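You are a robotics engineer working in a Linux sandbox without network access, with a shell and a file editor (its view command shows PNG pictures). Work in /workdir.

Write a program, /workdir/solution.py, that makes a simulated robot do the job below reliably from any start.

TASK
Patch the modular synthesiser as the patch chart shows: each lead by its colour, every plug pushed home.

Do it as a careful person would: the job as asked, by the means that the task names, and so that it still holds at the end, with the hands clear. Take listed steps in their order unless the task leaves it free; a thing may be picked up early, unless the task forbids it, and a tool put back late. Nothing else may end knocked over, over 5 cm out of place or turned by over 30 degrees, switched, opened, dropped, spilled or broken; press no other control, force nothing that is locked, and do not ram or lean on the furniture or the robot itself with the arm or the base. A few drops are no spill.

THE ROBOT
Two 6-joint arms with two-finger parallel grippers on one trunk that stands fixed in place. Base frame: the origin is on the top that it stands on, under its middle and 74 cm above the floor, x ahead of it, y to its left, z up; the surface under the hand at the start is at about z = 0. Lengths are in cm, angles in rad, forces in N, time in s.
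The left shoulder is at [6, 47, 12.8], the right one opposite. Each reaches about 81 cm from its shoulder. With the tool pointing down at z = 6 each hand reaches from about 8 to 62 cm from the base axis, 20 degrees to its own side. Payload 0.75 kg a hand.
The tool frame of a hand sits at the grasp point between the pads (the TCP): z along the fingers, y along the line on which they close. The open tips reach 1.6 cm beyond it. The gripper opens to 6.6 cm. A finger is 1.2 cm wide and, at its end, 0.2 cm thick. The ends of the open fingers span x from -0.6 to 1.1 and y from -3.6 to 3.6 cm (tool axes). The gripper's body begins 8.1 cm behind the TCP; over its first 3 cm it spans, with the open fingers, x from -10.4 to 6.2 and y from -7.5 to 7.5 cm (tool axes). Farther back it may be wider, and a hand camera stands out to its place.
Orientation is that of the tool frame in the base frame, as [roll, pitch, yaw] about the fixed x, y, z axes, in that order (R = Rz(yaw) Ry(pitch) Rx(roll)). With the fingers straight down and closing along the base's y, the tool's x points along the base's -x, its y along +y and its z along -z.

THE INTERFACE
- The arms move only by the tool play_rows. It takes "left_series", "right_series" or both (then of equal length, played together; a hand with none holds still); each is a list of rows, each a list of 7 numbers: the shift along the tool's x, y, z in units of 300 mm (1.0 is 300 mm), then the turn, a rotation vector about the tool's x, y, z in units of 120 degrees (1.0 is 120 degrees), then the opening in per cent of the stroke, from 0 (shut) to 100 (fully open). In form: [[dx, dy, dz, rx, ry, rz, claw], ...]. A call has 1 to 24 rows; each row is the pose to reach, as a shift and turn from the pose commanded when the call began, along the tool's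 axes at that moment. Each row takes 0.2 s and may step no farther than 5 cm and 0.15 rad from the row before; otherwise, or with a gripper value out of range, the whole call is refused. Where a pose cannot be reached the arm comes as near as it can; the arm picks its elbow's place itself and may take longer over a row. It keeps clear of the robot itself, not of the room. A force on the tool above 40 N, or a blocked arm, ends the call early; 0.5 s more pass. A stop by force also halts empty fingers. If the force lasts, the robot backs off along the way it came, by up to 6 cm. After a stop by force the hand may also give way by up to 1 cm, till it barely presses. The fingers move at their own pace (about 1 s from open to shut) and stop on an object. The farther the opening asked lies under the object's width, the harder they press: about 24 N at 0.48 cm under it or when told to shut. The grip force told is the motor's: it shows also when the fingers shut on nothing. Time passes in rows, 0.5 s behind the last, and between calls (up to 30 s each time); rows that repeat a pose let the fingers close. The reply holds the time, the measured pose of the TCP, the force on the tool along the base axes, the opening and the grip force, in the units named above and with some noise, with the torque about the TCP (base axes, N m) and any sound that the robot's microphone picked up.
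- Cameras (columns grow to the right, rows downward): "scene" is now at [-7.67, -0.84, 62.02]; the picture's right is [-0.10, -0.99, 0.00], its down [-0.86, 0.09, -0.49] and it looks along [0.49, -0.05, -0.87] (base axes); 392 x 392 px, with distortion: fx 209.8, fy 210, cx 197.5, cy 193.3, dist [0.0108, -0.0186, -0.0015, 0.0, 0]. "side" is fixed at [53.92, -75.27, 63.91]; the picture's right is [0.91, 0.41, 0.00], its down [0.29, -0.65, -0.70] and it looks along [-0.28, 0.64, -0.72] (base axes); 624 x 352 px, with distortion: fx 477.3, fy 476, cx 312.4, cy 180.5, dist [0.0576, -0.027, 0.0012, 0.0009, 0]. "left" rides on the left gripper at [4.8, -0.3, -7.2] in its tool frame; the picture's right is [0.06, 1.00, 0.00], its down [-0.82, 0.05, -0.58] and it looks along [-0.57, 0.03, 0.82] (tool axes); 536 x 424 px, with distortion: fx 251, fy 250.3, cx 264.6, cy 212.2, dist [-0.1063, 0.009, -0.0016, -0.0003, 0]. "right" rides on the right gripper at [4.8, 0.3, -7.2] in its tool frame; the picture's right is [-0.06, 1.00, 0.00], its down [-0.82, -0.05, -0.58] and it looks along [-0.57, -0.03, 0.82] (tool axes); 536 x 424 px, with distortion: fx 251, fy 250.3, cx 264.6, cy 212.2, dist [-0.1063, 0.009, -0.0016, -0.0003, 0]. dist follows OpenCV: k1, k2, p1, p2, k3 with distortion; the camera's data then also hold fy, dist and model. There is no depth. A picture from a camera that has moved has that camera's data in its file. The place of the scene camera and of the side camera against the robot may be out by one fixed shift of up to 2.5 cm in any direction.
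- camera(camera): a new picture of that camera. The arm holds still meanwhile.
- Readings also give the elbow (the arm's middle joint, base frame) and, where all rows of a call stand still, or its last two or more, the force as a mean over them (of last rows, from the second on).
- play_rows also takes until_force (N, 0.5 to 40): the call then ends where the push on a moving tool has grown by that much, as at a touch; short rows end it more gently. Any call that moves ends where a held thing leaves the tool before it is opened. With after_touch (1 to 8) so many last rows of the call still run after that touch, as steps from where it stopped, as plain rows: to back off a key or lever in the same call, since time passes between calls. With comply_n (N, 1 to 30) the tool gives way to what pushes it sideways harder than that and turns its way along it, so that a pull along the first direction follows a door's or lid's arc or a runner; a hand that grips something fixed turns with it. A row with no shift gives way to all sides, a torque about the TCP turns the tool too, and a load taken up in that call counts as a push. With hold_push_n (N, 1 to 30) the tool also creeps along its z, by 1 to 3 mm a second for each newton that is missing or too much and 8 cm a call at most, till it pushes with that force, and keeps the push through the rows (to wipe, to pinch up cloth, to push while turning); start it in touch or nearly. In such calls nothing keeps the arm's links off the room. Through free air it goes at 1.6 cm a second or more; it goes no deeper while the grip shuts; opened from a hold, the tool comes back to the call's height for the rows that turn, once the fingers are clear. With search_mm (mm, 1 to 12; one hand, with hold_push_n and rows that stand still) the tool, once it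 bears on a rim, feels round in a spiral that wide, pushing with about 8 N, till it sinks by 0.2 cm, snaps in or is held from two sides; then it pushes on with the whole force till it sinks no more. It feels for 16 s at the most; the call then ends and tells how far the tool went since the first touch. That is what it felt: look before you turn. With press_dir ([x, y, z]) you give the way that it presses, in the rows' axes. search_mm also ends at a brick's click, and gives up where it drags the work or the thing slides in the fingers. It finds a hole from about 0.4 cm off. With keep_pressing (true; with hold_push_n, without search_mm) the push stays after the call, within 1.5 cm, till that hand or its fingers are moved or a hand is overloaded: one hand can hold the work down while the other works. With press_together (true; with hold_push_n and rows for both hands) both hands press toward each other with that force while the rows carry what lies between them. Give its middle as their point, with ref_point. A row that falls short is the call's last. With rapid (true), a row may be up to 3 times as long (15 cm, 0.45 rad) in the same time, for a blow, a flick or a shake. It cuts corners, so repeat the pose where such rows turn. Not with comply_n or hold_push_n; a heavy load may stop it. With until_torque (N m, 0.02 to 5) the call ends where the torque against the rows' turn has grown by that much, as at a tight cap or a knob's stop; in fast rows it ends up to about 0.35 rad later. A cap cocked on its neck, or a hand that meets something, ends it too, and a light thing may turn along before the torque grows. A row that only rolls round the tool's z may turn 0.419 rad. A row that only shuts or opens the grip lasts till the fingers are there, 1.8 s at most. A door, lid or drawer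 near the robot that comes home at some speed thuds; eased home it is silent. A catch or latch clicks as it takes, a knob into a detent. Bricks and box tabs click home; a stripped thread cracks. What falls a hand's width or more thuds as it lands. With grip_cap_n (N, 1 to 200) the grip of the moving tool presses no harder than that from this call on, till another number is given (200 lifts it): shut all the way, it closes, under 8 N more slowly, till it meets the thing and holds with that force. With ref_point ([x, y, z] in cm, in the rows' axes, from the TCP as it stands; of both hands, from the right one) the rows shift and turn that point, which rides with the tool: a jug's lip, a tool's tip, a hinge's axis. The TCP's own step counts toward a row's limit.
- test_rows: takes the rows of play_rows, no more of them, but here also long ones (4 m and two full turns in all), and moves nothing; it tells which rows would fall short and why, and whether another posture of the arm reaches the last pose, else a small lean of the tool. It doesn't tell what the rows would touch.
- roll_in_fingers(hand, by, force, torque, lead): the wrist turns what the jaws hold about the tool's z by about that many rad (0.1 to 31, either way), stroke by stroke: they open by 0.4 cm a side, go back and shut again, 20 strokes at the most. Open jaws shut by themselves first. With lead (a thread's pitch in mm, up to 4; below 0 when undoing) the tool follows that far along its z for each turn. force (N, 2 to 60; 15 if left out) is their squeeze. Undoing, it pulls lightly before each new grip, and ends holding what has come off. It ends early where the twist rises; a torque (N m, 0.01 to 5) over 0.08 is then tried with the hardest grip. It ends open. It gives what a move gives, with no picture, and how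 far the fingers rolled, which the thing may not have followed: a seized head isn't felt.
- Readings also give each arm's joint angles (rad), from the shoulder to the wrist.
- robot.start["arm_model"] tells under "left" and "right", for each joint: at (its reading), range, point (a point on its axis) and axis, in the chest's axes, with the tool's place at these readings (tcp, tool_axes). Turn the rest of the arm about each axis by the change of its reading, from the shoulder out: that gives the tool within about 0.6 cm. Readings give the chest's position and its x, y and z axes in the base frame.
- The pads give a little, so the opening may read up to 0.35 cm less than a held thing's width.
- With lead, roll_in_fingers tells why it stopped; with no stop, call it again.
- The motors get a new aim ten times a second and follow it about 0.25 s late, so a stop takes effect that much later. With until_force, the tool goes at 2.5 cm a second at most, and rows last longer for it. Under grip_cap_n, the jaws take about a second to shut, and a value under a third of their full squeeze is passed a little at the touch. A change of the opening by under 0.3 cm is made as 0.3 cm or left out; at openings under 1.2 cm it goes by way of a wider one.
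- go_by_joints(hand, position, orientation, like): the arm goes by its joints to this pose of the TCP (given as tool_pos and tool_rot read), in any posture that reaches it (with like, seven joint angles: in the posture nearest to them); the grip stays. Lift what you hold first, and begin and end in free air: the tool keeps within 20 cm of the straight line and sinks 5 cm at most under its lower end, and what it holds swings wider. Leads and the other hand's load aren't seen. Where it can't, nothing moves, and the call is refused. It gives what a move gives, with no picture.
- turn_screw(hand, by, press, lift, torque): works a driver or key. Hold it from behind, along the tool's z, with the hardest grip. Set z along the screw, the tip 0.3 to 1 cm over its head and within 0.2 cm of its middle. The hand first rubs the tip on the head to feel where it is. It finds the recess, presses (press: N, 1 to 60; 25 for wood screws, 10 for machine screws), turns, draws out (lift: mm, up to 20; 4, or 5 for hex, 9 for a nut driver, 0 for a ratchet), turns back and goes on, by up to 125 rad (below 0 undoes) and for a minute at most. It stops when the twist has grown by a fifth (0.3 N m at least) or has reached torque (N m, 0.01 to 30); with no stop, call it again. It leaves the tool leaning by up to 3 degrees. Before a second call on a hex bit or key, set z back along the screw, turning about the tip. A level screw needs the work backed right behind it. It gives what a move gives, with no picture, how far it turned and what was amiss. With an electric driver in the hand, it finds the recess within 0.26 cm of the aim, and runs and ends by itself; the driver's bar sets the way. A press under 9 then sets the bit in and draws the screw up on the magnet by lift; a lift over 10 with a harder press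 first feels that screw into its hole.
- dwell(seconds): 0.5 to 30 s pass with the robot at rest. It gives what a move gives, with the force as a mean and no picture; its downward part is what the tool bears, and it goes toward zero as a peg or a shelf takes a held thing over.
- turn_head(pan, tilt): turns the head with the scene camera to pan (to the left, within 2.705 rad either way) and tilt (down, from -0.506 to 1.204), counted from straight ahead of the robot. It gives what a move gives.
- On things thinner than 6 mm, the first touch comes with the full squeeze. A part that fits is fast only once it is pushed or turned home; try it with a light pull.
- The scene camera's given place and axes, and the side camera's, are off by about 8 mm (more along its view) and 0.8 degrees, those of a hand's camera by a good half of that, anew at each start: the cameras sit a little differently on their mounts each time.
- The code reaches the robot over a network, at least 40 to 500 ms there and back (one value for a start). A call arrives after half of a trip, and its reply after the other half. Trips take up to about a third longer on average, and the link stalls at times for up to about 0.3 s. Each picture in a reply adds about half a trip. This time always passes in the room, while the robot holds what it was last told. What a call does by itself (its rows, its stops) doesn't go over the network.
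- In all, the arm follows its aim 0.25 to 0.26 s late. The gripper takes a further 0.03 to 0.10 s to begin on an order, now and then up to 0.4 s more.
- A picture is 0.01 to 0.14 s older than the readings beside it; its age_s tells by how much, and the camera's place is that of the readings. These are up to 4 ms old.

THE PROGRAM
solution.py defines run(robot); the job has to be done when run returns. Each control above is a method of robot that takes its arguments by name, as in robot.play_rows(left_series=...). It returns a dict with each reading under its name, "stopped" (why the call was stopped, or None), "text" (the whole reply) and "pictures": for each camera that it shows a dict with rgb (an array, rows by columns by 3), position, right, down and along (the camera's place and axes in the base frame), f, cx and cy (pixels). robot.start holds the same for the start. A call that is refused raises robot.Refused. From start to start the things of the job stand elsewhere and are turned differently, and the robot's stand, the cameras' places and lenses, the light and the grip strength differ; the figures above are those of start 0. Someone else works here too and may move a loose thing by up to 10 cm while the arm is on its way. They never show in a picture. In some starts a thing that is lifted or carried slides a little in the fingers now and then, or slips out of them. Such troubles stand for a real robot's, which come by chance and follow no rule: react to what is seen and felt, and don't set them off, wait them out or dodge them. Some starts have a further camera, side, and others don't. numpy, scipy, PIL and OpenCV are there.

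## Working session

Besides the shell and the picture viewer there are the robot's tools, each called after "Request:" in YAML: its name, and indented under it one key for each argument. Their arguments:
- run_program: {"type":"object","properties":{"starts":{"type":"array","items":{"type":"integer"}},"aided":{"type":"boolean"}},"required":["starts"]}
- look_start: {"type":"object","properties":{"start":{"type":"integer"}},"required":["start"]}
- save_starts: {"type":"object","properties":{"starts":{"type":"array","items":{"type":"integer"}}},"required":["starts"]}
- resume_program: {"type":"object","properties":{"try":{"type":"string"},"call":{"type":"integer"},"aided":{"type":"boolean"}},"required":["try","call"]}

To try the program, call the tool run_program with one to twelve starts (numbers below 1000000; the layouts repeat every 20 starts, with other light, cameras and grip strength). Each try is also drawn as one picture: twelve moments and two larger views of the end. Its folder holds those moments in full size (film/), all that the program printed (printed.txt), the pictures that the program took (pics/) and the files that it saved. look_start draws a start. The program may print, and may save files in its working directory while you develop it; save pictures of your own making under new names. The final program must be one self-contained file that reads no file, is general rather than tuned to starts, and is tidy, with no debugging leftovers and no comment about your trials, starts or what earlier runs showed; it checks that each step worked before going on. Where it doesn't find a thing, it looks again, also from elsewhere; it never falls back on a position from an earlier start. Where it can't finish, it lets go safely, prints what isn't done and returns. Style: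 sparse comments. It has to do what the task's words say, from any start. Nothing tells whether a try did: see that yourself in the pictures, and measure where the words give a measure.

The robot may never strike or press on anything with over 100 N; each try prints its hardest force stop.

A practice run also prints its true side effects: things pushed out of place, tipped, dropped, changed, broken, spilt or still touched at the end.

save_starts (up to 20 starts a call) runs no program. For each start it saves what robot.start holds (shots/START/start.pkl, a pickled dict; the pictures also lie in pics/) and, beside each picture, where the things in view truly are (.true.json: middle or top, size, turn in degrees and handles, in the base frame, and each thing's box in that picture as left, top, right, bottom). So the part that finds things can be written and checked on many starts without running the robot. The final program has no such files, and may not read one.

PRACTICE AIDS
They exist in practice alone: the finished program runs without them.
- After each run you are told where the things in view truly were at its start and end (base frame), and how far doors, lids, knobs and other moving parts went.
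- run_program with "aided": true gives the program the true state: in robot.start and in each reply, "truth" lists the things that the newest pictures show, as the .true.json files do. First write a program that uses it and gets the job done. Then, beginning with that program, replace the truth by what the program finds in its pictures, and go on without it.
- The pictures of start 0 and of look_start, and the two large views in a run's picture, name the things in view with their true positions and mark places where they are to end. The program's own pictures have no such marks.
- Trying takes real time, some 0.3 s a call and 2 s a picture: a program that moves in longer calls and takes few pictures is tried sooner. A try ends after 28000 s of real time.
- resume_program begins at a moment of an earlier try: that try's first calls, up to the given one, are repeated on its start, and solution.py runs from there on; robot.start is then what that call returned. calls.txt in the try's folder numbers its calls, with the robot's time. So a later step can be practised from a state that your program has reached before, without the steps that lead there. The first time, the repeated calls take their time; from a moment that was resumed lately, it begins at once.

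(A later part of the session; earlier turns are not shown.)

```bash
cd /workdir && wc -l s?_*.py && cat s0_math.py s1_vision.py
```

```text
   85 s0_math.py
  259 s1_vision.py
  106 s2_plug.py
  245 s3_arm.py
  106 s4_room.py
  863 s5_job.py
 1664 total
"""Patches the modular synthesiser as its chart shows.

One hand lifts a lead by a plug, each hand takes a plug as it hangs tip down, and the
two hand cameras guide the plugs into their jacks.  Lengths in cm; headings in degrees.
"""
from itertools import product

import cv2
import numpy as np
from scipy.spatial.transform import Rotation

UP = np.array([0.0, 0.0, 1.0])


class Setback(Exception):
    """A step did not work."""


class DeadEnd(Setback):
    """A step did not work, and is not worth repeating now."""


def unit(v):
    return v / (np.linalg.norm(v, axis=-1, keepdims=True) + 1e-12)


def turn(rotvec):
    return Rotation.from_rotvec(rotvec).as_matrix()


def turn_of(R):
    return Rotation.from_matrix(R).as_rotvec()


def turn_onto(a, b):
    w = np.cross(a, b)
    return turn(unit(w) * np.arctan2(np.linalg.norm(w), a @ b))


def yawed(degrees):
    return turn(np.radians(degrees)[..., None] * UP)


def toward(heading):
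    return yawed(heading)[..., 0]


def heading_of(v):
    return np.degrees(np.arctan2(v[1], v[0]))


def degrees_between(a, b):
    return np.degrees(np.arccos(np.clip(unit(a) @ unit(b), -1, 1)))


def angle_between(A, B):
    return np.linalg.norm(turn_of(A.T @ B))


def tool_axes(heading, lean):
    """Fingers leaning from straight down toward the heading, the camera behind them."""
    h, t = toward(heading), np.radians(lean)
    z, x = np.sin(t) * h - np.cos(t) * UP, -np.cos(t) * h - np.sin(t) * UP
    return np.c_[x, np.cross(z, x), z]


class Pose:
    def __init__(self, p, R):
        self.p, self.R = np.array(p, float), np.array(R, float)

    def __matmul__(self, other):
        if isinstance(other, Pose):
            return Pose(self @ other.p, self.R @ other.R)
        return np.asarray(other) @ self.R.T + self.p

    def inv(self):
        return Pose(-self.R.T @ self.p, self.R.T)

    def moved(self, shift):
        return Pose(self.p + shift, self.R)

    def gap(self, other):
        return np.linalg.norm(other.p - self.p), angle_between(self.R, other.R)


# ---------------------------------------------------------------- pictures

HUES = {'red': -6, 'yellow': -80, 'blue': 118, 'green': -136, 'purple': 51}
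# How vivid a dark and a bright pixel must be to count as the colour.
VIVID = {'red': (0.2, 0.4), 'yellow': (0.56, 0.48), 'blue': (0.2, 0.34), 'green': (0.2, 0.4), 'purple': (0.2, 0.4)}


def sample(img, px, outside=np.nan):
    flat = np.clip(px, -99, 9999).reshape(-1, 2).astype('f4')
    n = len(flat)
    flat = np.r_[flat, np.zeros((-n % 1024, 2), 'f4')].reshape(-1, 1024, 2)
    out = cv2.remap(img, flat, None, cv2.INTER_LINEAR, borderMode=cv2.BORDER_CONSTANT, borderValue=(outside,) * 4)
    return out.reshape((-1,) + img.shape[2:])[:n].reshape(px.shape[:-1] + img.shape[2:])


class Picture:
    def __init__(self, data, gains=1.0):
        self.data = data
        axes = np.c_[data['right'], data['down'], data['along']]
        self.pose = Pose(data['position'], Rotation.from_matrix(axes).as_matrix())
        self.rgb = cv2.GaussianBlur(data['rgb'].astype('f4'), (0, 0), 0.7)
        log = np.log(self.rgb * np.float32(gains) + 12)
        self.chroma = cv2.GaussianBlur(log[..., [0, 2]] - log[..., [1]], (0, 0), 0.6)
        self.vivid = np.linalg.norm(self.chroma, axis=2)
        self.grey = np.log(self.rgb.mean(2) + 25)
        self.plain = self.grey.copy()
        self.plain[cv2.dilate((self.vivid > 0.45).astype('u1'), np.ones((5, 5))) > 0] = np.nan
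        self.masks = {}

    def pixels(self, X):
        """Pixels of points that are given in the camera's own frame."""
        d = self.data
        z = np.maximum(X[..., 2], 1e-3)
        x, y = X[..., 0] / z, X[..., 1] / z
        r2 = np.minimum(x * x + y * y, 3.0)
        k1, k2, p1, p2, k3 = d['dist']
        f = 1 + r2 * (k1 + r2 * (k2 + r2 * k3))
        return np.stack([(x * f + 2 * p1 * x * y + p2 * (r2 + 2 * x * x)) * d['f'] + d['cx'],
                         (y * f + p1 * (r2 + 2 * y * y) + 2 * p2 * x * y) * d['fy'] + d['cy']], -1)

    def project(self, X, eye):
        return self.pixels((X - eye.p) @ eye.R)

    def ray(self, px, eye):
        d = self.data
        K = np.array([[d['f'], 0, d['cx']], [0, d['fy'], d['cy']], [0, 0, 1]])
        flat = cv2.undistortPoints(np.reshape(px, (1, 1, 2)).astype(float), K, np.array(d['dist'], float))
        return eye.R @ unit(np.r_[flat[0, 0], 1])

    def on_level(self, px, eye, height):
        ray = self.ray(px, eye)
        return eye.p + ray * (height - eye.p[2]) / min(ray[2], -0.05)

    def white_balance(self):
        """The gains that turn the table grey."""
        table = np.stack(np.meshgrid(np.arange(10, 42), np.arange(-40, 41), 0), -1).reshape(-1, 3)
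        rgb = sample(self.rgb, self.project(table, self.pose)) + 1
        rgb = rgb[rgb[:, 1] > 0.6 * np.nanpercentile(rgb[:, 1], 75)]
        return np.median(rgb[:, [1]] / rgb, 0)

    def mask(self, colour):
        """How much each pixel looks like the colour, 0 to 1."""
        if colour not in self.masks:
            hue = np.degrees(np.arctan2(self.chroma[..., 1], self.chroma[..., 0]))
            off = np.abs((hue - HUES[colour] + 180) % 360 - 180)
            need = np.interp(self.rgb.max(2), (0, 90), VIVID[colour])
            vivid = np.clip((self.vivid - need) / 0.2 + 0.5, 0, 1)
            self.masks[colour] = (vivid * np.clip((27 - off) / 10, 0, 1)).astype('f4')
        return self.masks[colour]

    def screened(self, colour):
        """How much each pixel looks like another lead, which may hide this one."""
        return cv2.dilate(np.max([self.mask(other) for other in HUES if other != colour], 0), np.ones((3, 3)))


def strongest(rise, steps):
    """Place and height of the peak in each row, with a slight liking for the middle."""
    i = np.clip(np.argmax(rise * (1 - 0.4 * (steps / steps[-1]) ** 2), 1), 1, len(steps) - 2)
    a, b, c = (rise[np.arange(len(i)), i + d] for d in (-1, 0, 1))
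    return steps[i] + 0.5 * np.clip(0.5 * (c - a) / np.maximum(2 * b - a - c, 1e-6), -1, 1), b


def robust_step(J, off, weight, x, sigma, reach):
    d = np.zeros(len(x))
    for scale in (reach / 2, reach / 3, reach / 4, reach / 4):
        w = weight / (1 + ((off - J @ d) / scale) ** 2) ** 2
        d = np.linalg.solve(J.T @ (J * w[:, None]) + np.diag(sigma ** -2.0), J.T @ (w * off) - x / sigma ** 2)
    return d


def narrow_down(score, sigma, rounds, count):
    """Cross-entropy search around zero; score(xs, k) rates the samples of round k."""
    rng = np.random.default_rng(0)
    x, cov = np.zeros(len(sigma)), np.diag(sigma ** 2)
    for k in range(rounds):
        xs = rng.multivariate_normal(x, cov, count * (1 if k else 3))
        best = xs[np.argsort(0.5 * ((xs / sigma) ** 2).sum(1) - score(xs, k))[:35]]
        x, cov = best[:12].mean(0), np.cov(best.T) * 1.3
    return x


# ---------------------------------------------------------------- rigid things, by their edges

class Outline:
    """Edge points, their normals toward the lighter side, their tangents and their room to both sides."""

    def __init__(self, rows):
        self.P, self.N, self.T, self.room = (np.array(c, float) for c in zip(*rows))

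    @staticmethod
    def line(a, b, normal, room, step):
        a, b = np.array(a, float), np.array(b, float)
        n = max(2, int(np.linalg.norm(b - a) / step))
        return [(a + (b - a) * k, normal, unit(b - a), room) for k in (np.arange(n) + 0.5) / n]

    @staticmethod
    def circle(u, v, r, sign, room, n):
        return [(np.array([u, v, 0]) + r * d, -sign * d, np.cross(UP, d), room) for d in toward(np.arange(n) * 360 / n)]

    def contrast(self, pic, seen, width, every=2):
        use = np.nonzero(self.room >= 0.3)[0][::every]
        step = self.N[use] * np.minimum(self.room[use], width)[:, None]
        d = sample(pic.plain, seen(self.P[use] + step)) - sample(pic.plain, seen(self.P[use] - step))
        return np.nansum(np.clip(d, -0.5, 0.5), -1)

    def search(self, pic, xs, ys, z, headings, tilt=np.eye(3)):
        """The best of a grid of standing places."""
        places = np.stack(np.meshgrid(xs, ys, z), -1).reshape(-1, 1, 3)
        turns = yawed(headings) @ tilt
        scores = [self.contrast(pic, lambda P: pic.project(P @ R.T + places, pic.pose), 1.2, 4) for R in turns]
        i, j = np.unravel_index(np.argmax(scores), np.shape(scores))
        return Pose(places[j, 0], turns[i])

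    def fit(self, pic, eye, shift, swing, depth=10):
        """The camera's pose in the thing's frame, the count of edge points met, and their share."""
        pivot = eye @ [0, 0, depth]
        sigma = np.array([shift] * 3 + [swing] * 3)

        def pose(x):
            Q = turn(x[..., 3:])
            return pivot + x[..., :3] + Q @ (eye.p - pivot), Q @ eye.R

        def seen(x, P):
            p, R = pose(x)
            return pic.pixels((P - p[..., None, :]) @ R)

        x = narrow_down(lambda xs, k: self.contrast(pic, lambda P: seen(xs, P), 1.2 * 0.6 ** k), sigma, 5, 600)
        for reach in (7, 5, 3, 2, 2, 1.5):
            px = seen(x, self.P)
            n = unit(seen(x, self.P + 0.02 * self.T) - px)[:, ::-1] * [1, -1]
            room = ((seen(x, self.P + self.N * self.room[:, None]) - px) * n).sum(1)
            n *= np.sign(room)[:, None]
            s = np.arange(-reach - 1, reach + 1.1, 0.5)
            profile = sample(pic.plain, px[:, None] + s[None, :, None] * n[:, None])
            rise = profile[:, 4:] - profile[:, :-4]
            shown = np.isfinite(rise).all(1) & (np.abs(room) > 1.2)
            off, height = strongest(np.nan_to_num(rise), s[2:-2])
            weight = shown * np.clip(height / 0.25, 0, 1) ** 2 * (height > 0.04)
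            J = np.stack([((seen(x + e, self.P) - px) * n).sum(1) for e in np.eye(6) * 1e-4], 1) * 1e4
            d = robust_step(J, off, weight, x, sigma, reach)
            x = x + d
        met = int(((weight > 0.1) & (np.abs(off - J @ d) < 0.8)).sum())
        return Pose(*pose(x)), met, met / max(shown.sum(), 1)


MODULES, PITCH, JACK_ROWS, PANEL_HEIGHT = 6, 5.08, (0.1, -4.1), 5.0


def jack_point(jack):
    return np.array([(jack[0] - 2.5) * PITCH, JACK_ROWS[jack[1]], 0.0])


def panel_outline():
    rows = []
    for i in range(MODULES):
        u, sign = (i - 2.5) * PITCH, (1 if i % 2 else -1)
        if i < MODULES - 1:
            rows += Outline.line([u + PITCH / 2, -6.3, 0], [u + PITCH / 2, 6.3, 0], [sign, 0, 0], 1.2, 0.4)
        for v in (-6.4, 6.4) if sign < 0 else ():
            rows += Outline.line([u - 1.9, v, 0], [u + 1.9, v, 0], [0, -np.sign(v), 0], 0.8, 0.25)
        for v in JACK_ROWS:
            rows += Outline.circle(u, v, 0.7, sign, 0.35, 20) + Outline.circle(u, v, 0.23, -1, 0.15, 8)
        rows += [(P + [0, 0, 0.15 * (sign > 0)], *rest) for P, *rest in Outline.circle(u, 3.2, 0.9, sign, 0.45, 24)[12:]]
        for du in (-2.1, 2.1):
            rows += Outline.circle(u + du, 6.03, 0.21, sign, 0.12, 6) + Outline.circle(u + du, -6.03, 0.21, sign, 0.12, 6)
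    return Outline(rows)


SHEET = np.array([[-21, 0, 0], [21, 0, 0], [21, 29.7, 0], [-21, 29.7, 0]])
SHEET_TILT = turn([np.radians(59), 0, 0])


def on_chart(point):
    """Where the chart draws a point of the panel."""
    return 1.266 * np.array(point) + [0, 18.47, 0]


def chart_outline():
    rows = []
    for a, b in zip(SHEET, np.roll(SHEET, -1, 0)):
        rows += Outline.line(a, b, np.cross(UP, unit(b - a)), 1.0, 0.8)
    for i in range(MODULES):
        u = (i - 2.5) * PITCH
        rows += Outline.circle(*on_chart([u, 3.2, 0])[:2], 1.1, 1 if i % 2 else -1, 0.6, 12)
        for side in (-1, 1) if i % 2 else ():
            edge = u + side * PITCH / 2
            rows += Outline.line(on_chart([edge, -6.2, 0]), on_chart([edge, 6.2, 0]), [side, 0, 0], 1.2, 0.5)
            rim = side * 6.35
            rows += Outline.line(on_chart([u - 2, rim, 0]), on_chart([u + 2, rim, 0]), [0, side, 0], 0.6, 0.4)
    return Outline(rows)


def finger_outline(width):
    rows = []
    for side in (-1, 1):
        front, back, up_back, ridge, up_ridge = (FINGER + [0, width / 2, 0]) * [1, side, 1]
        rows += Outline.line(front, back, [0, -side, 0.5], 0.6, 0.05)
        rows += Outline.line(back, up_back, [-1, -side, 0], 0.6, 0.12)
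        rows += Outline.line(ridge, up_ridge, [1, 0, 1], 0.6, 0.1)
    return Outline(rows)


FINGER = np.array([[1.0, 0, 1.6], [-0.07, 0, 1.6], [-0.59, 0, -1.4], [1.04, 0.09, 1.25], [1.24, 1.37, -0.46]])
PANEL, CHART = panel_outline(), chart_outline()


def read_chart(pic, eye):
    """The leads in the legend's order, each with its two jacks; None unless all five are plain to see."""
    dot = np.r_[np.zeros((1, 3)), 0.4 * toward(np.arange(0, 360, 45))]

    def colour_at(point):
        shares = {colour: sample(pic.mask(colour), pic.project(point + dot, eye), 0).mean() for colour in HUES}
        best = max(shares, key=shares.get)
        return best if shares[best] > 0.5 else None

    marks = {(i, row): colour_at(on_chart(jack_point((i, row)))) for i in range(MODULES) for row in (0, 1)}
    legend = [colour_at(np.array([-17.3, 8.8 - 1.84 * k, 0])) for k in range(len(HUES))]
    order = legend if set(legend) == set(HUES) else HUES
    patch = {colour: [jack for jack in marks if marks[jack] == colour] for colour in order}
    return patch if all(len(jacks) == 2 for jacks in patch.values()) else None


def lead_places(pic, colour, chart):
    """Places on the table where the picture shows thin things of the colour, the likeliest first."""
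    mask = pic.mask(colour).copy()
    sheet = chart @ np.linspace(*(np.linspace(SHEET[a], SHEET[b], 15) for a, b in ((0, 1), (3, 2))), 15).reshape(-1, 3)
    sheet = sheet[(sheet - pic.pose.p) @ pic.pose.R[:, 2] > 3]
    if len(sheet):
        cv2.fillConvexPoly(mask, cv2.convexHull(pic.project(sheet, pic.pose).round().astype('i4')), 0)
    grid = np.stack(np.meshgrid(np.arange(-8, 72, 1 / 3), np.arange(-56, 56, 1 / 3), 0.5), -1)[:, :, 0]
    top = sample(mask, pic.project(grid, pic.pose), 0)
    bulky = cv2.morphologyEx((top > 0.3).astype('u1'), cv2.MORPH_OPEN, np.ones((8, 8)))
    top[cv2.dilate(bulky, np.ones((13, 13))) > 0] *= 0.02
    heat = cv2.GaussianBlur(top, (0, 0), 5) * np.where(np.abs(grid[..., 1]) < 45, 1, 0.05)
    places = []
    while heat.max() > 0.008 and len(places) < 3:
        places.append(grid[np.unravel_index(heat.argmax(), heat.shape)])
        heat[np.linalg.norm(grid - places[-1], axis=2) < 9] = 0
    return places
```

```bash
cd /workdir && cat s2_plug.py s3_arm.py
```

```text
# ---------------------------------------------------------------- plugs, by their silhouettes
# A plug's pose has its origin on the body's front face and its z toward the tip.

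PIN, BODY, RELIEF, RADIUS = 1.4, 2.6, 1.0, 0.5
EDGE_BIAS = 0.45


def plug_profile():
    """Rows of height, radius, side, angle on the front rim (0 for flanks) and whether it is coloured."""
    rows = []
    for side in (-1, 1):
        rows += [(z, RADIUS, side, 0, 1) for z in np.linspace(-0.12, 0.1 - BODY, 14)]
        rows += [(-BODY - k * RELIEF, 0.41 - 0.15 * k, side, 0, 1) for k in np.linspace(0.15, 0.9, 5)]
        rows += [(z - BODY - RELIEF, 0.18, side, 0, 1) for z in (-0.2, -0.4)]
        rows += [(0, RADIUS, side, a, 1) for a in (0.5, 0.65, 0.8, 0.95)]
        rows += [(z, 0.175, side, 0, 0) for z in np.linspace(0.3, 0.95, 5)]
    return np.array(rows).T


PLUG_Z, PLUG_R, PLUG_SIDE, PLUG_RIM, PLUG_DYED = plug_profile()


def plug_at(middle, axis):
    axis = unit(axis)
    side = unit(np.cross(axis, np.eye(3)[np.argmin(np.abs(axis))]))
    return Pose(middle + axis * BODY / 2, np.c_[side, np.cross(axis, side), axis])


def middle_of(plug):
    return plug @ [0, 0, -BODY / 2]


def silhouette(face, axis, eye):
    """Points of the outline as seen from the eye, and their outward normals."""
    face, axis = face[..., None, :], axis[..., None, :]
    ahead = ((eye.p - face) * axis).sum(-1)
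    aside = eye.p - face - ahead[..., None] * axis
    graze = np.arccos(np.clip(PLUG_R / np.linalg.norm(aside, axis=-1), 0, 1))
    angle = (PLUG_SIDE * np.where(PLUG_RIM == 0, graze, np.where(ahead < 0, PLUG_RIM, np.pi - PLUG_RIM)))[..., None]
    radial = np.cos(angle) * unit(aside) + np.sin(angle) * np.cross(axis, unit(aside))
    return face + PLUG_Z[:, None] * axis + PLUG_R[:, None] * radial, np.where(PLUG_RIM[:, None] == 0, radial, axis)


def fit_plug(colour, views, guess, shift, swing, floor=None):
    """The plug's pose near the guess and, for each (picture, eye), the share of its outline that was met."""
    sigma = np.r_[np.broadcast_to(shift, 3), np.broadcast_to(swing, 2)].astype(float)
    dyed = PLUG_DYED > 0
    views = [(pic, eye, np.dstack([pic.mask(colour), 1 - pic.screened(colour)])) for pic, eye in views]

    def place(x):
        axis = unit(guess.R[:, 2] + x[..., 3:] @ guess.R[:, :2].T)
        return middle_of(guess) + x[..., :3] @ guess.R.T + axis * BODY / 2, axis

    def contrast(xs, k):
        total, width = 0, max(0.5 * 0.65 ** k, 0.1)
        for pic, eye, layers in views:
            P, N = (a[:, dyed] for a in silhouette(*place(xs), eye))
            inner = sample(layers, pic.project(P - N * np.minimum(width, PLUG_R[dyed, None]), eye), 0)
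            outer = sample(layers, pic.project(P + N * width, eye), 0)
            clear = np.minimum(inner, outer)[..., 1]
            total = total + ((inner - outer)[..., 0] * clear + 0.4 * (1 - clear)).sum(1)
        return total

    x = narrow_down(contrast, sigma, 6, 400)
    for reach in (4, 3, 2, 1.5, 1.5):
        parts, shown = [], []
        for pic, eye, layers in views:
            P, N = silhouette(*place(x), eye)
            px = pic.project(P, eye)
            n = unit(pic.project(P + 0.02 * N, eye) - px)
            s = np.arange(-reach - 1, reach + 1.1, 0.5)
            line = px[:, None] + s[None, :, None] * n[:, None]
            tint, clear = np.moveaxis(sample(layers, line, 0), 2, 0)
            inside = np.maximum(tint[:, 0], sample(layers, pic.project(P - 0.3 * PLUG_R[:, None] * N, eye), 0)[:, 0])
            weight = dyed * np.clip(2 * (inside - tint[:, -1]) - 0.5, 0, 1)
            if reach > 2:
                off, _ = strongest(tint[:, :-4] - tint[:, 4:], s[2:-2])
            else:
                rgb = np.nan_to_num(sample(pic.rgb, line))
                off, height = strongest(np.linalg.norm(rgb[:, 4:] - rgb[:, :-4], axis=2), s[2:-2])
                weight = np.where(dyed, weight, 0.5 * (floor is None or P[:, 2] > floor)) * np.clip(height / 30, 0, 1)
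            off = off + EDGE_BIAS
            nudged = [pic.project(silhouette(*place(x + e), eye)[0], eye) for e in np.eye(5) * 1e-4]
            J = np.stack([((other - px) * n).sum(1) for other in nudged], 1)
            parts.append((J * 1e4, off, weight * 2 * clear.min(1)))
            shown.append(max(clear.min(1)[dyed].mean(), 0.7))
        d = robust_step(*(np.concatenate(c) for c in zip(*parts)), x, sigma, reach + 1)
        x = x + d
    face, axis = place(x)
    shares = [((w > 0.3) & (np.abs(off - J @ d) < 1))[dyed].mean() / part for (J, off, w), part in zip(parts, shown)]
    return Pose(face, turn_onto(guess.R[:, 2], axis) @ guess.R), shares


def thick_spots(pic, colour, radius):
    """Middles and ends, in pixels, of the colour's patches that hold a disc of this radius."""
    depth = cv2.distanceTransform((pic.mask(colour) > 0.5).astype('u1'), cv2.DIST_L2, 5)
    count, labels = cv2.connectedComponents((depth > radius).astype('u1'))
    spots = []
    for k in range(1, count):
        px = np.argwhere(labels == k)[:, ::-1].astype(float)
        if len(px) > 2 * radius:
            along = np.linalg.svd(px - px.mean(0), full_matrices=False)[2][0]
            spots.append((len(px), px.mean(0), px.mean(0) + along * radius))
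    return [spot[1:] for spot in sorted(spots, key=lambda spot: -spot[0])]


# ---------------------------------------------------------------- arms

STROKE = 6.6
DEADBAND = np.array([3, 10, 10, 4, 4, 4]) * 1e-3
STIFFNESS = np.array([150, 270, 450, 60, 60, 30]) * 100.0


class Chain:
    """Kinematics of one arm, with the wrist bent down and the upper arm never leaning far back, toward a wall."""

    def __init__(self, start, side):
        model = start['arm_model'][side]
        chest = Pose(start['chest position'], np.transpose(start['chest axes']))
        self.used = [i for i, (low, high) in enumerate(model['range']) if high > low]
        self.zero = np.array(model['at'])[self.used]
        self.points = chest @ np.array(model['point'])[self.used]
        self.axes = unit(np.array(model['axis'])[self.used] @ chest.R.T)
        self.tool = chest @ Pose(model['tcp'], Rotation.from_matrix(np.transpose(model['tool_axes'])).as_matrix())
        self.low, self.high = np.array(model['range'])[self.used].T + [[0.07], [-0.07]]
        self.low[[1, 2, 4]] = -0.2, 0.25, 0.2

    def forward(self, q):
        frame, points, axes = Pose(np.zeros(3), np.eye(3)), [], []
        for point, axis, Q in zip(self.points, self.axes, turn(self.axes * (q - self.zero)[:, None])):
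            points.append(frame @ point)
            axes.append(frame.R @ axis)
            frame = frame @ Pose(point - Q @ point, Q)
        tool = frame @ self.tool
        return tool, np.r_[np.cross(axes, tool.p - points).T, np.transpose(axes)]

    def pose(self, q):
        return self.forward(q)[0]

    def solve(self, goal, near):
        for q in (near, self.zero):
            for _ in range(40):
                tool, J = self.forward(q)
                miss = np.r_[goal.p - tool.p, 20 * turn_of(goal.R @ tool.R.T)]
                if np.linalg.norm(miss) < 1e-3:
                    return q
                J[3:] *= 20
                step = np.linalg.solve(J.T @ J + 0.05 * np.eye(6), J.T @ miss)
                q = np.clip(q + step * min(1, 0.4 / np.abs(step).max()), self.low, self.high)
        return None

    def steer(self, q, place):
        """The angles with the first three changed to bring the tool near the place, and to its height above all."""
        weights = np.array([1, 1, 5])
        for _ in range(6):
            tool, J = self.forward(q)
            J, miss = J[:3, :3] * weights[:, None], (place - tool.p) * weights
            step = np.linalg.solve(J.T @ J + np.eye(3), J.T @ miss)
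            kept = np.clip(q[:3] + step, self.low[:3], self.high[:3]) - q[:3]
            free = J * (np.abs(kept - step) < 1e-9)
            step = kept + np.linalg.solve(free.T @ free + np.eye(3), free.T @ (miss - J @ kept))
            q = np.clip(q + np.r_[step, 0, 0, 0], self.low, self.high)
        return q


class Arm:
    def __init__(self, start, side):
        self.side, self.sign = side, 1 if side == 'left' else -1
        self.chain = Chain(start, side)
        self.foot = self.chain.points[1] * [1, 1, 0]
        self.read(start)
        self.aim, self.sag, self.opening = self.q, np.zeros(6), STROKE
        self.mount = self.tool.inv() @ Picture(start['pictures'][side]).pose
        self.eye, self.eye_quality = self.mount, 0.0
        self.plug = self.panel = self.panel_from = None
        self.upright = False

    @property
    def holds(self):
        return self.opening == 0 and self.width > 0.1

    def read(self, reply):
        axes = Rotation.from_euler('xyz', reply[self.side + '_tool_rot']).as_matrix()
        self.tool = Pose(reply[self.side + '_tool_pos'], axes)
        rough = np.array(reply[self.side + '_joint angles'])[self.chain.used]
        exact = self.chain.solve(self.tool, rough)
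        self.q = exact if exact is not None and np.abs(exact - rough).max() < 0.05 else rough
        self.width, self.force = reply[self.side + '_width'], np.array(reply[self.side + '_force'])

    def bearing(self, place):
        return heading_of(place - self.foot)

    def reaches(self, goal):
        return self.chain.solve(goal, self.q) is not None

    def first_reached(self, goals):
        return next(filter(self.reaches, goals), goals[0])

    def joints(self, goal, near=None):
        q = self.chain.solve(goal, self.q if near is None else near)
        if q is None:
            raise Setback(f'the {self.side} hand cannot reach {goal.p.round(1)}')
        return q

    def shifting(self, shift):
        """The change of the joints that shifts the tool by this much."""
        return np.linalg.solve(self.chain.forward(self.q)[1], np.r_[shift, 0, 0, 0])

    def pressing(self, force):
        """The change of the joints' aims that presses the tool straight down with this force."""
        return -force * self.chain.forward(self.q)[1][2] / STIFFNESS

    def rise(self):
        """A way up on which every joint turns through its play."""
        rise = self.shifting(1.5 * UP)
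        return np.where(rise < -1e-4, -1, 1) * np.maximum(np.abs(rise), 4 * DEADBAND)

    def path(self, *goals):
        """Joint angles that take the tool through the goals, as nearly along straight lines as they can."""
        path, here = [self.q], self.tool
        for goal in goals:
            q = self.joints(goal, path[-1])
            count = int(max(here.gap(goal)[0] / 3, np.abs(q - path[-1]).max() / 0.15)) + 2
            between = zip(np.linspace(path[-1], q, count)[1:-1], np.linspace(here.p, goal.p, count)[1:-1])
            path, here = path + [self.chain.steer(*point) for point in between] + [q], goal

    def aims(self, path):
        """The path with the lead that the joints need against their weight and friction."""
        way = path[-1] - path[-2]
        lead = np.where(np.abs(way) > 5e-4, self.sag + DEADBAND * np.sign(way), self.aim - self.q)
        return path + np.linspace(self.aim - self.q, lead, len(path))

    def progress(self, path, speed):
        """How many rows it takes to each point of the path."""
        poses = [self.chain.pose(q) for q in path]
        gaps = np.array([a.gap(b) for a, b in zip(poses, poses[1:])])
        return np.r_[0, np.cumsum((gaps / [speed, 0.135]).max(1) + 1e-6)]

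    def spaced(self, path, speed, shares):
        rows = self.progress(path, speed)
        return np.transpose([np.interp(shares * rows[-1], rows, column) for column in path.T])


class Rig:
    def __init__(self, robot):
        self.robot, self.snaps = robot, 0
        self.left, self.right = self.arms = Arm(robot.start, 'left'), Arm(robot.start, 'right')
        self.gains = {name: Picture(robot.start['pictures'][name]).white_balance() for name in ('left', 'right', 'scene')}

    def other(self, arm):
        return self.right if arm is self.left else self.left

    def read(self, reply):
        for arm in self.arms:
            arm.read(reply)
        self.listen(reply)

    def listen(self, reply):
        self.snaps += any(line.startswith('heard') and 'snap' in line for line in reply.get('text', '').splitlines())

    def play(self, aims, **options):
        """Sends rows of joint aims, as many for each arm."""
        for first in range(0, len(next(iter(aims.values()))), 24):
            series = {}
            for arm, rows in aims.items():
                back = arm.chain.pose(arm.aim).inv()
                steps = [back @ arm.chain.pose(q) for q in rows[first:first + 24]]
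                series[arm.side + '_series'] = [
                    np.r_[s.p / 30, turn_of(s.R) / np.radians(120), 100 * arm.opening / STROKE].tolist() for s in steps]
            try:
                reply = self.robot.play_rows(**series, **options)
            except self.robot.Refused as refusal:
                raise Setback(f'a move was refused: {refusal}')
            self.read(reply)
            cut_short = reply['stopped'] or 'out of reach' in reply['text']
            for arm, rows in aims.items():
                arm.aim = arm.q if cut_short else rows[:first + 24][-1]
            trace_play(self, aims, reply)  #dev
            if reply['stopped'] and 'until_force' in options:
                return
            if cut_short:
                raise Setback(f"a move was cut short: {reply['stopped'] or 'out of reach'}")

    def follow(self, paths, speed=4.5, free=True, **options):
        """Eases the arms along their paths together, at no more than speed cm a row."""
        aims = {arm: arm.aims(path) for arm, path in paths.items()}
        t = np.linspace(0, 1, int(1.5 * max(arm.progress(rows, speed)[-1] for arm, rows in aims.items())) + 3)[1:]
        t = np.r_[t * t * (3 - 2 * t), 1]
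        self.play({arm: arm.spaced(rows, speed, t) for arm, rows in aims.items()}, **options)
        for arm, path in paths.items() if free else ():
            arm.sag = np.clip(arm.sag + 0.6 * (path[-1] - arm.q), -0.04, 0.04)

    def follow_apart(self, paths, speed):
        """Moves the hands together, or one after the other where they would come too near."""
        if len(paths) == 1 or all(arm.holds for arm in paths):
            return self.follow(paths, speed)
        a, b = paths
        A, B = ([arm.chain.pose(q) for q in arm.spaced(paths[arm], speed, np.linspace(0, 1, 12))] for arm in paths)
        orders = [([paths], zip(A, B)),
                  ([{a: paths[a]}, {b: paths[b]}], zip(A + A[-1:] * 12, B[:1] * 12 + B)),
                  ([{b: paths[b]}, {a: paths[a]}], zip(A[:1] * 12 + A, B + B[-1:] * 12))]
        for stage in max(orders, key=lambda order: min(3, *(hands_apart(*pair) for pair in order[1])))[0]:
            self.follow(stage, speed)

    def go(self, arm, *goals, **options):
        self.follow({arm: arm.path(*goals)}, **options)

    def move(self, goals, speed=3.5):
        self.follow_apart({arm: arm.path(goal) for arm, goal in goals.items()}, speed)

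    def nudge(self, arm, change):
        self.play({arm: arm.aim + np.outer([0.5, 1], change)})

    def relax(self, arm):
        self.nudge(arm, arm.q + arm.sag - arm.aim)

    def stir(self, arm, radius):
        """Circles the aim sideways, as one wiggles a plug that sticks."""
        circle = radius * toward(np.arange(0, 421, 60)) * np.c_[[0.6, 1, 1, 1, 1, 1, 1, 0]]
        self.play({arm: [arm.aim + arm.shifting(shift) for shift in circle]})

    def lower_onto(self, arm, goal):
        """Comes down with every joint turning one way only, so that friction lets each be corrected."""
        q, rise = arm.joints(goal), arm.rise()
        aims = q + arm.sag - DEADBAND * np.sign(rise) + np.outer([1.1, 0.9, 0.7, 0.5], rise)
        self.play({arm: np.r_[np.linspace(arm.aim, aims[0], int(np.abs(aims[0] - arm.aim).max() / 0.04) + 3)[1:], aims]})
        for k in (0.25, 0):
            self.nudge(arm, q + k * rise - arm.q)
        note('lowered', arm.tool.p - goal.p)  #dev

    def grip(self, arm, opening):
        arm.opening = opening
        self.play({arm: [arm.aim] * 3})

    def wait(self, seconds):
        self.read(self.robot.dwell(seconds=seconds))

    def picture(self, camera):
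        reply = self.robot.camera(camera=camera)
        self.listen(reply)
        return Picture(reply['pictures'][camera], self.gains[camera])

    def look(self, arm):
        pic = self.picture(arm.side)
        pic.tool = pic.pose @ arm.mount.inv()
        pic.pose = pic.tool @ arm.eye
        trace_look(self, arm, pic)  #dev
        return pic
```

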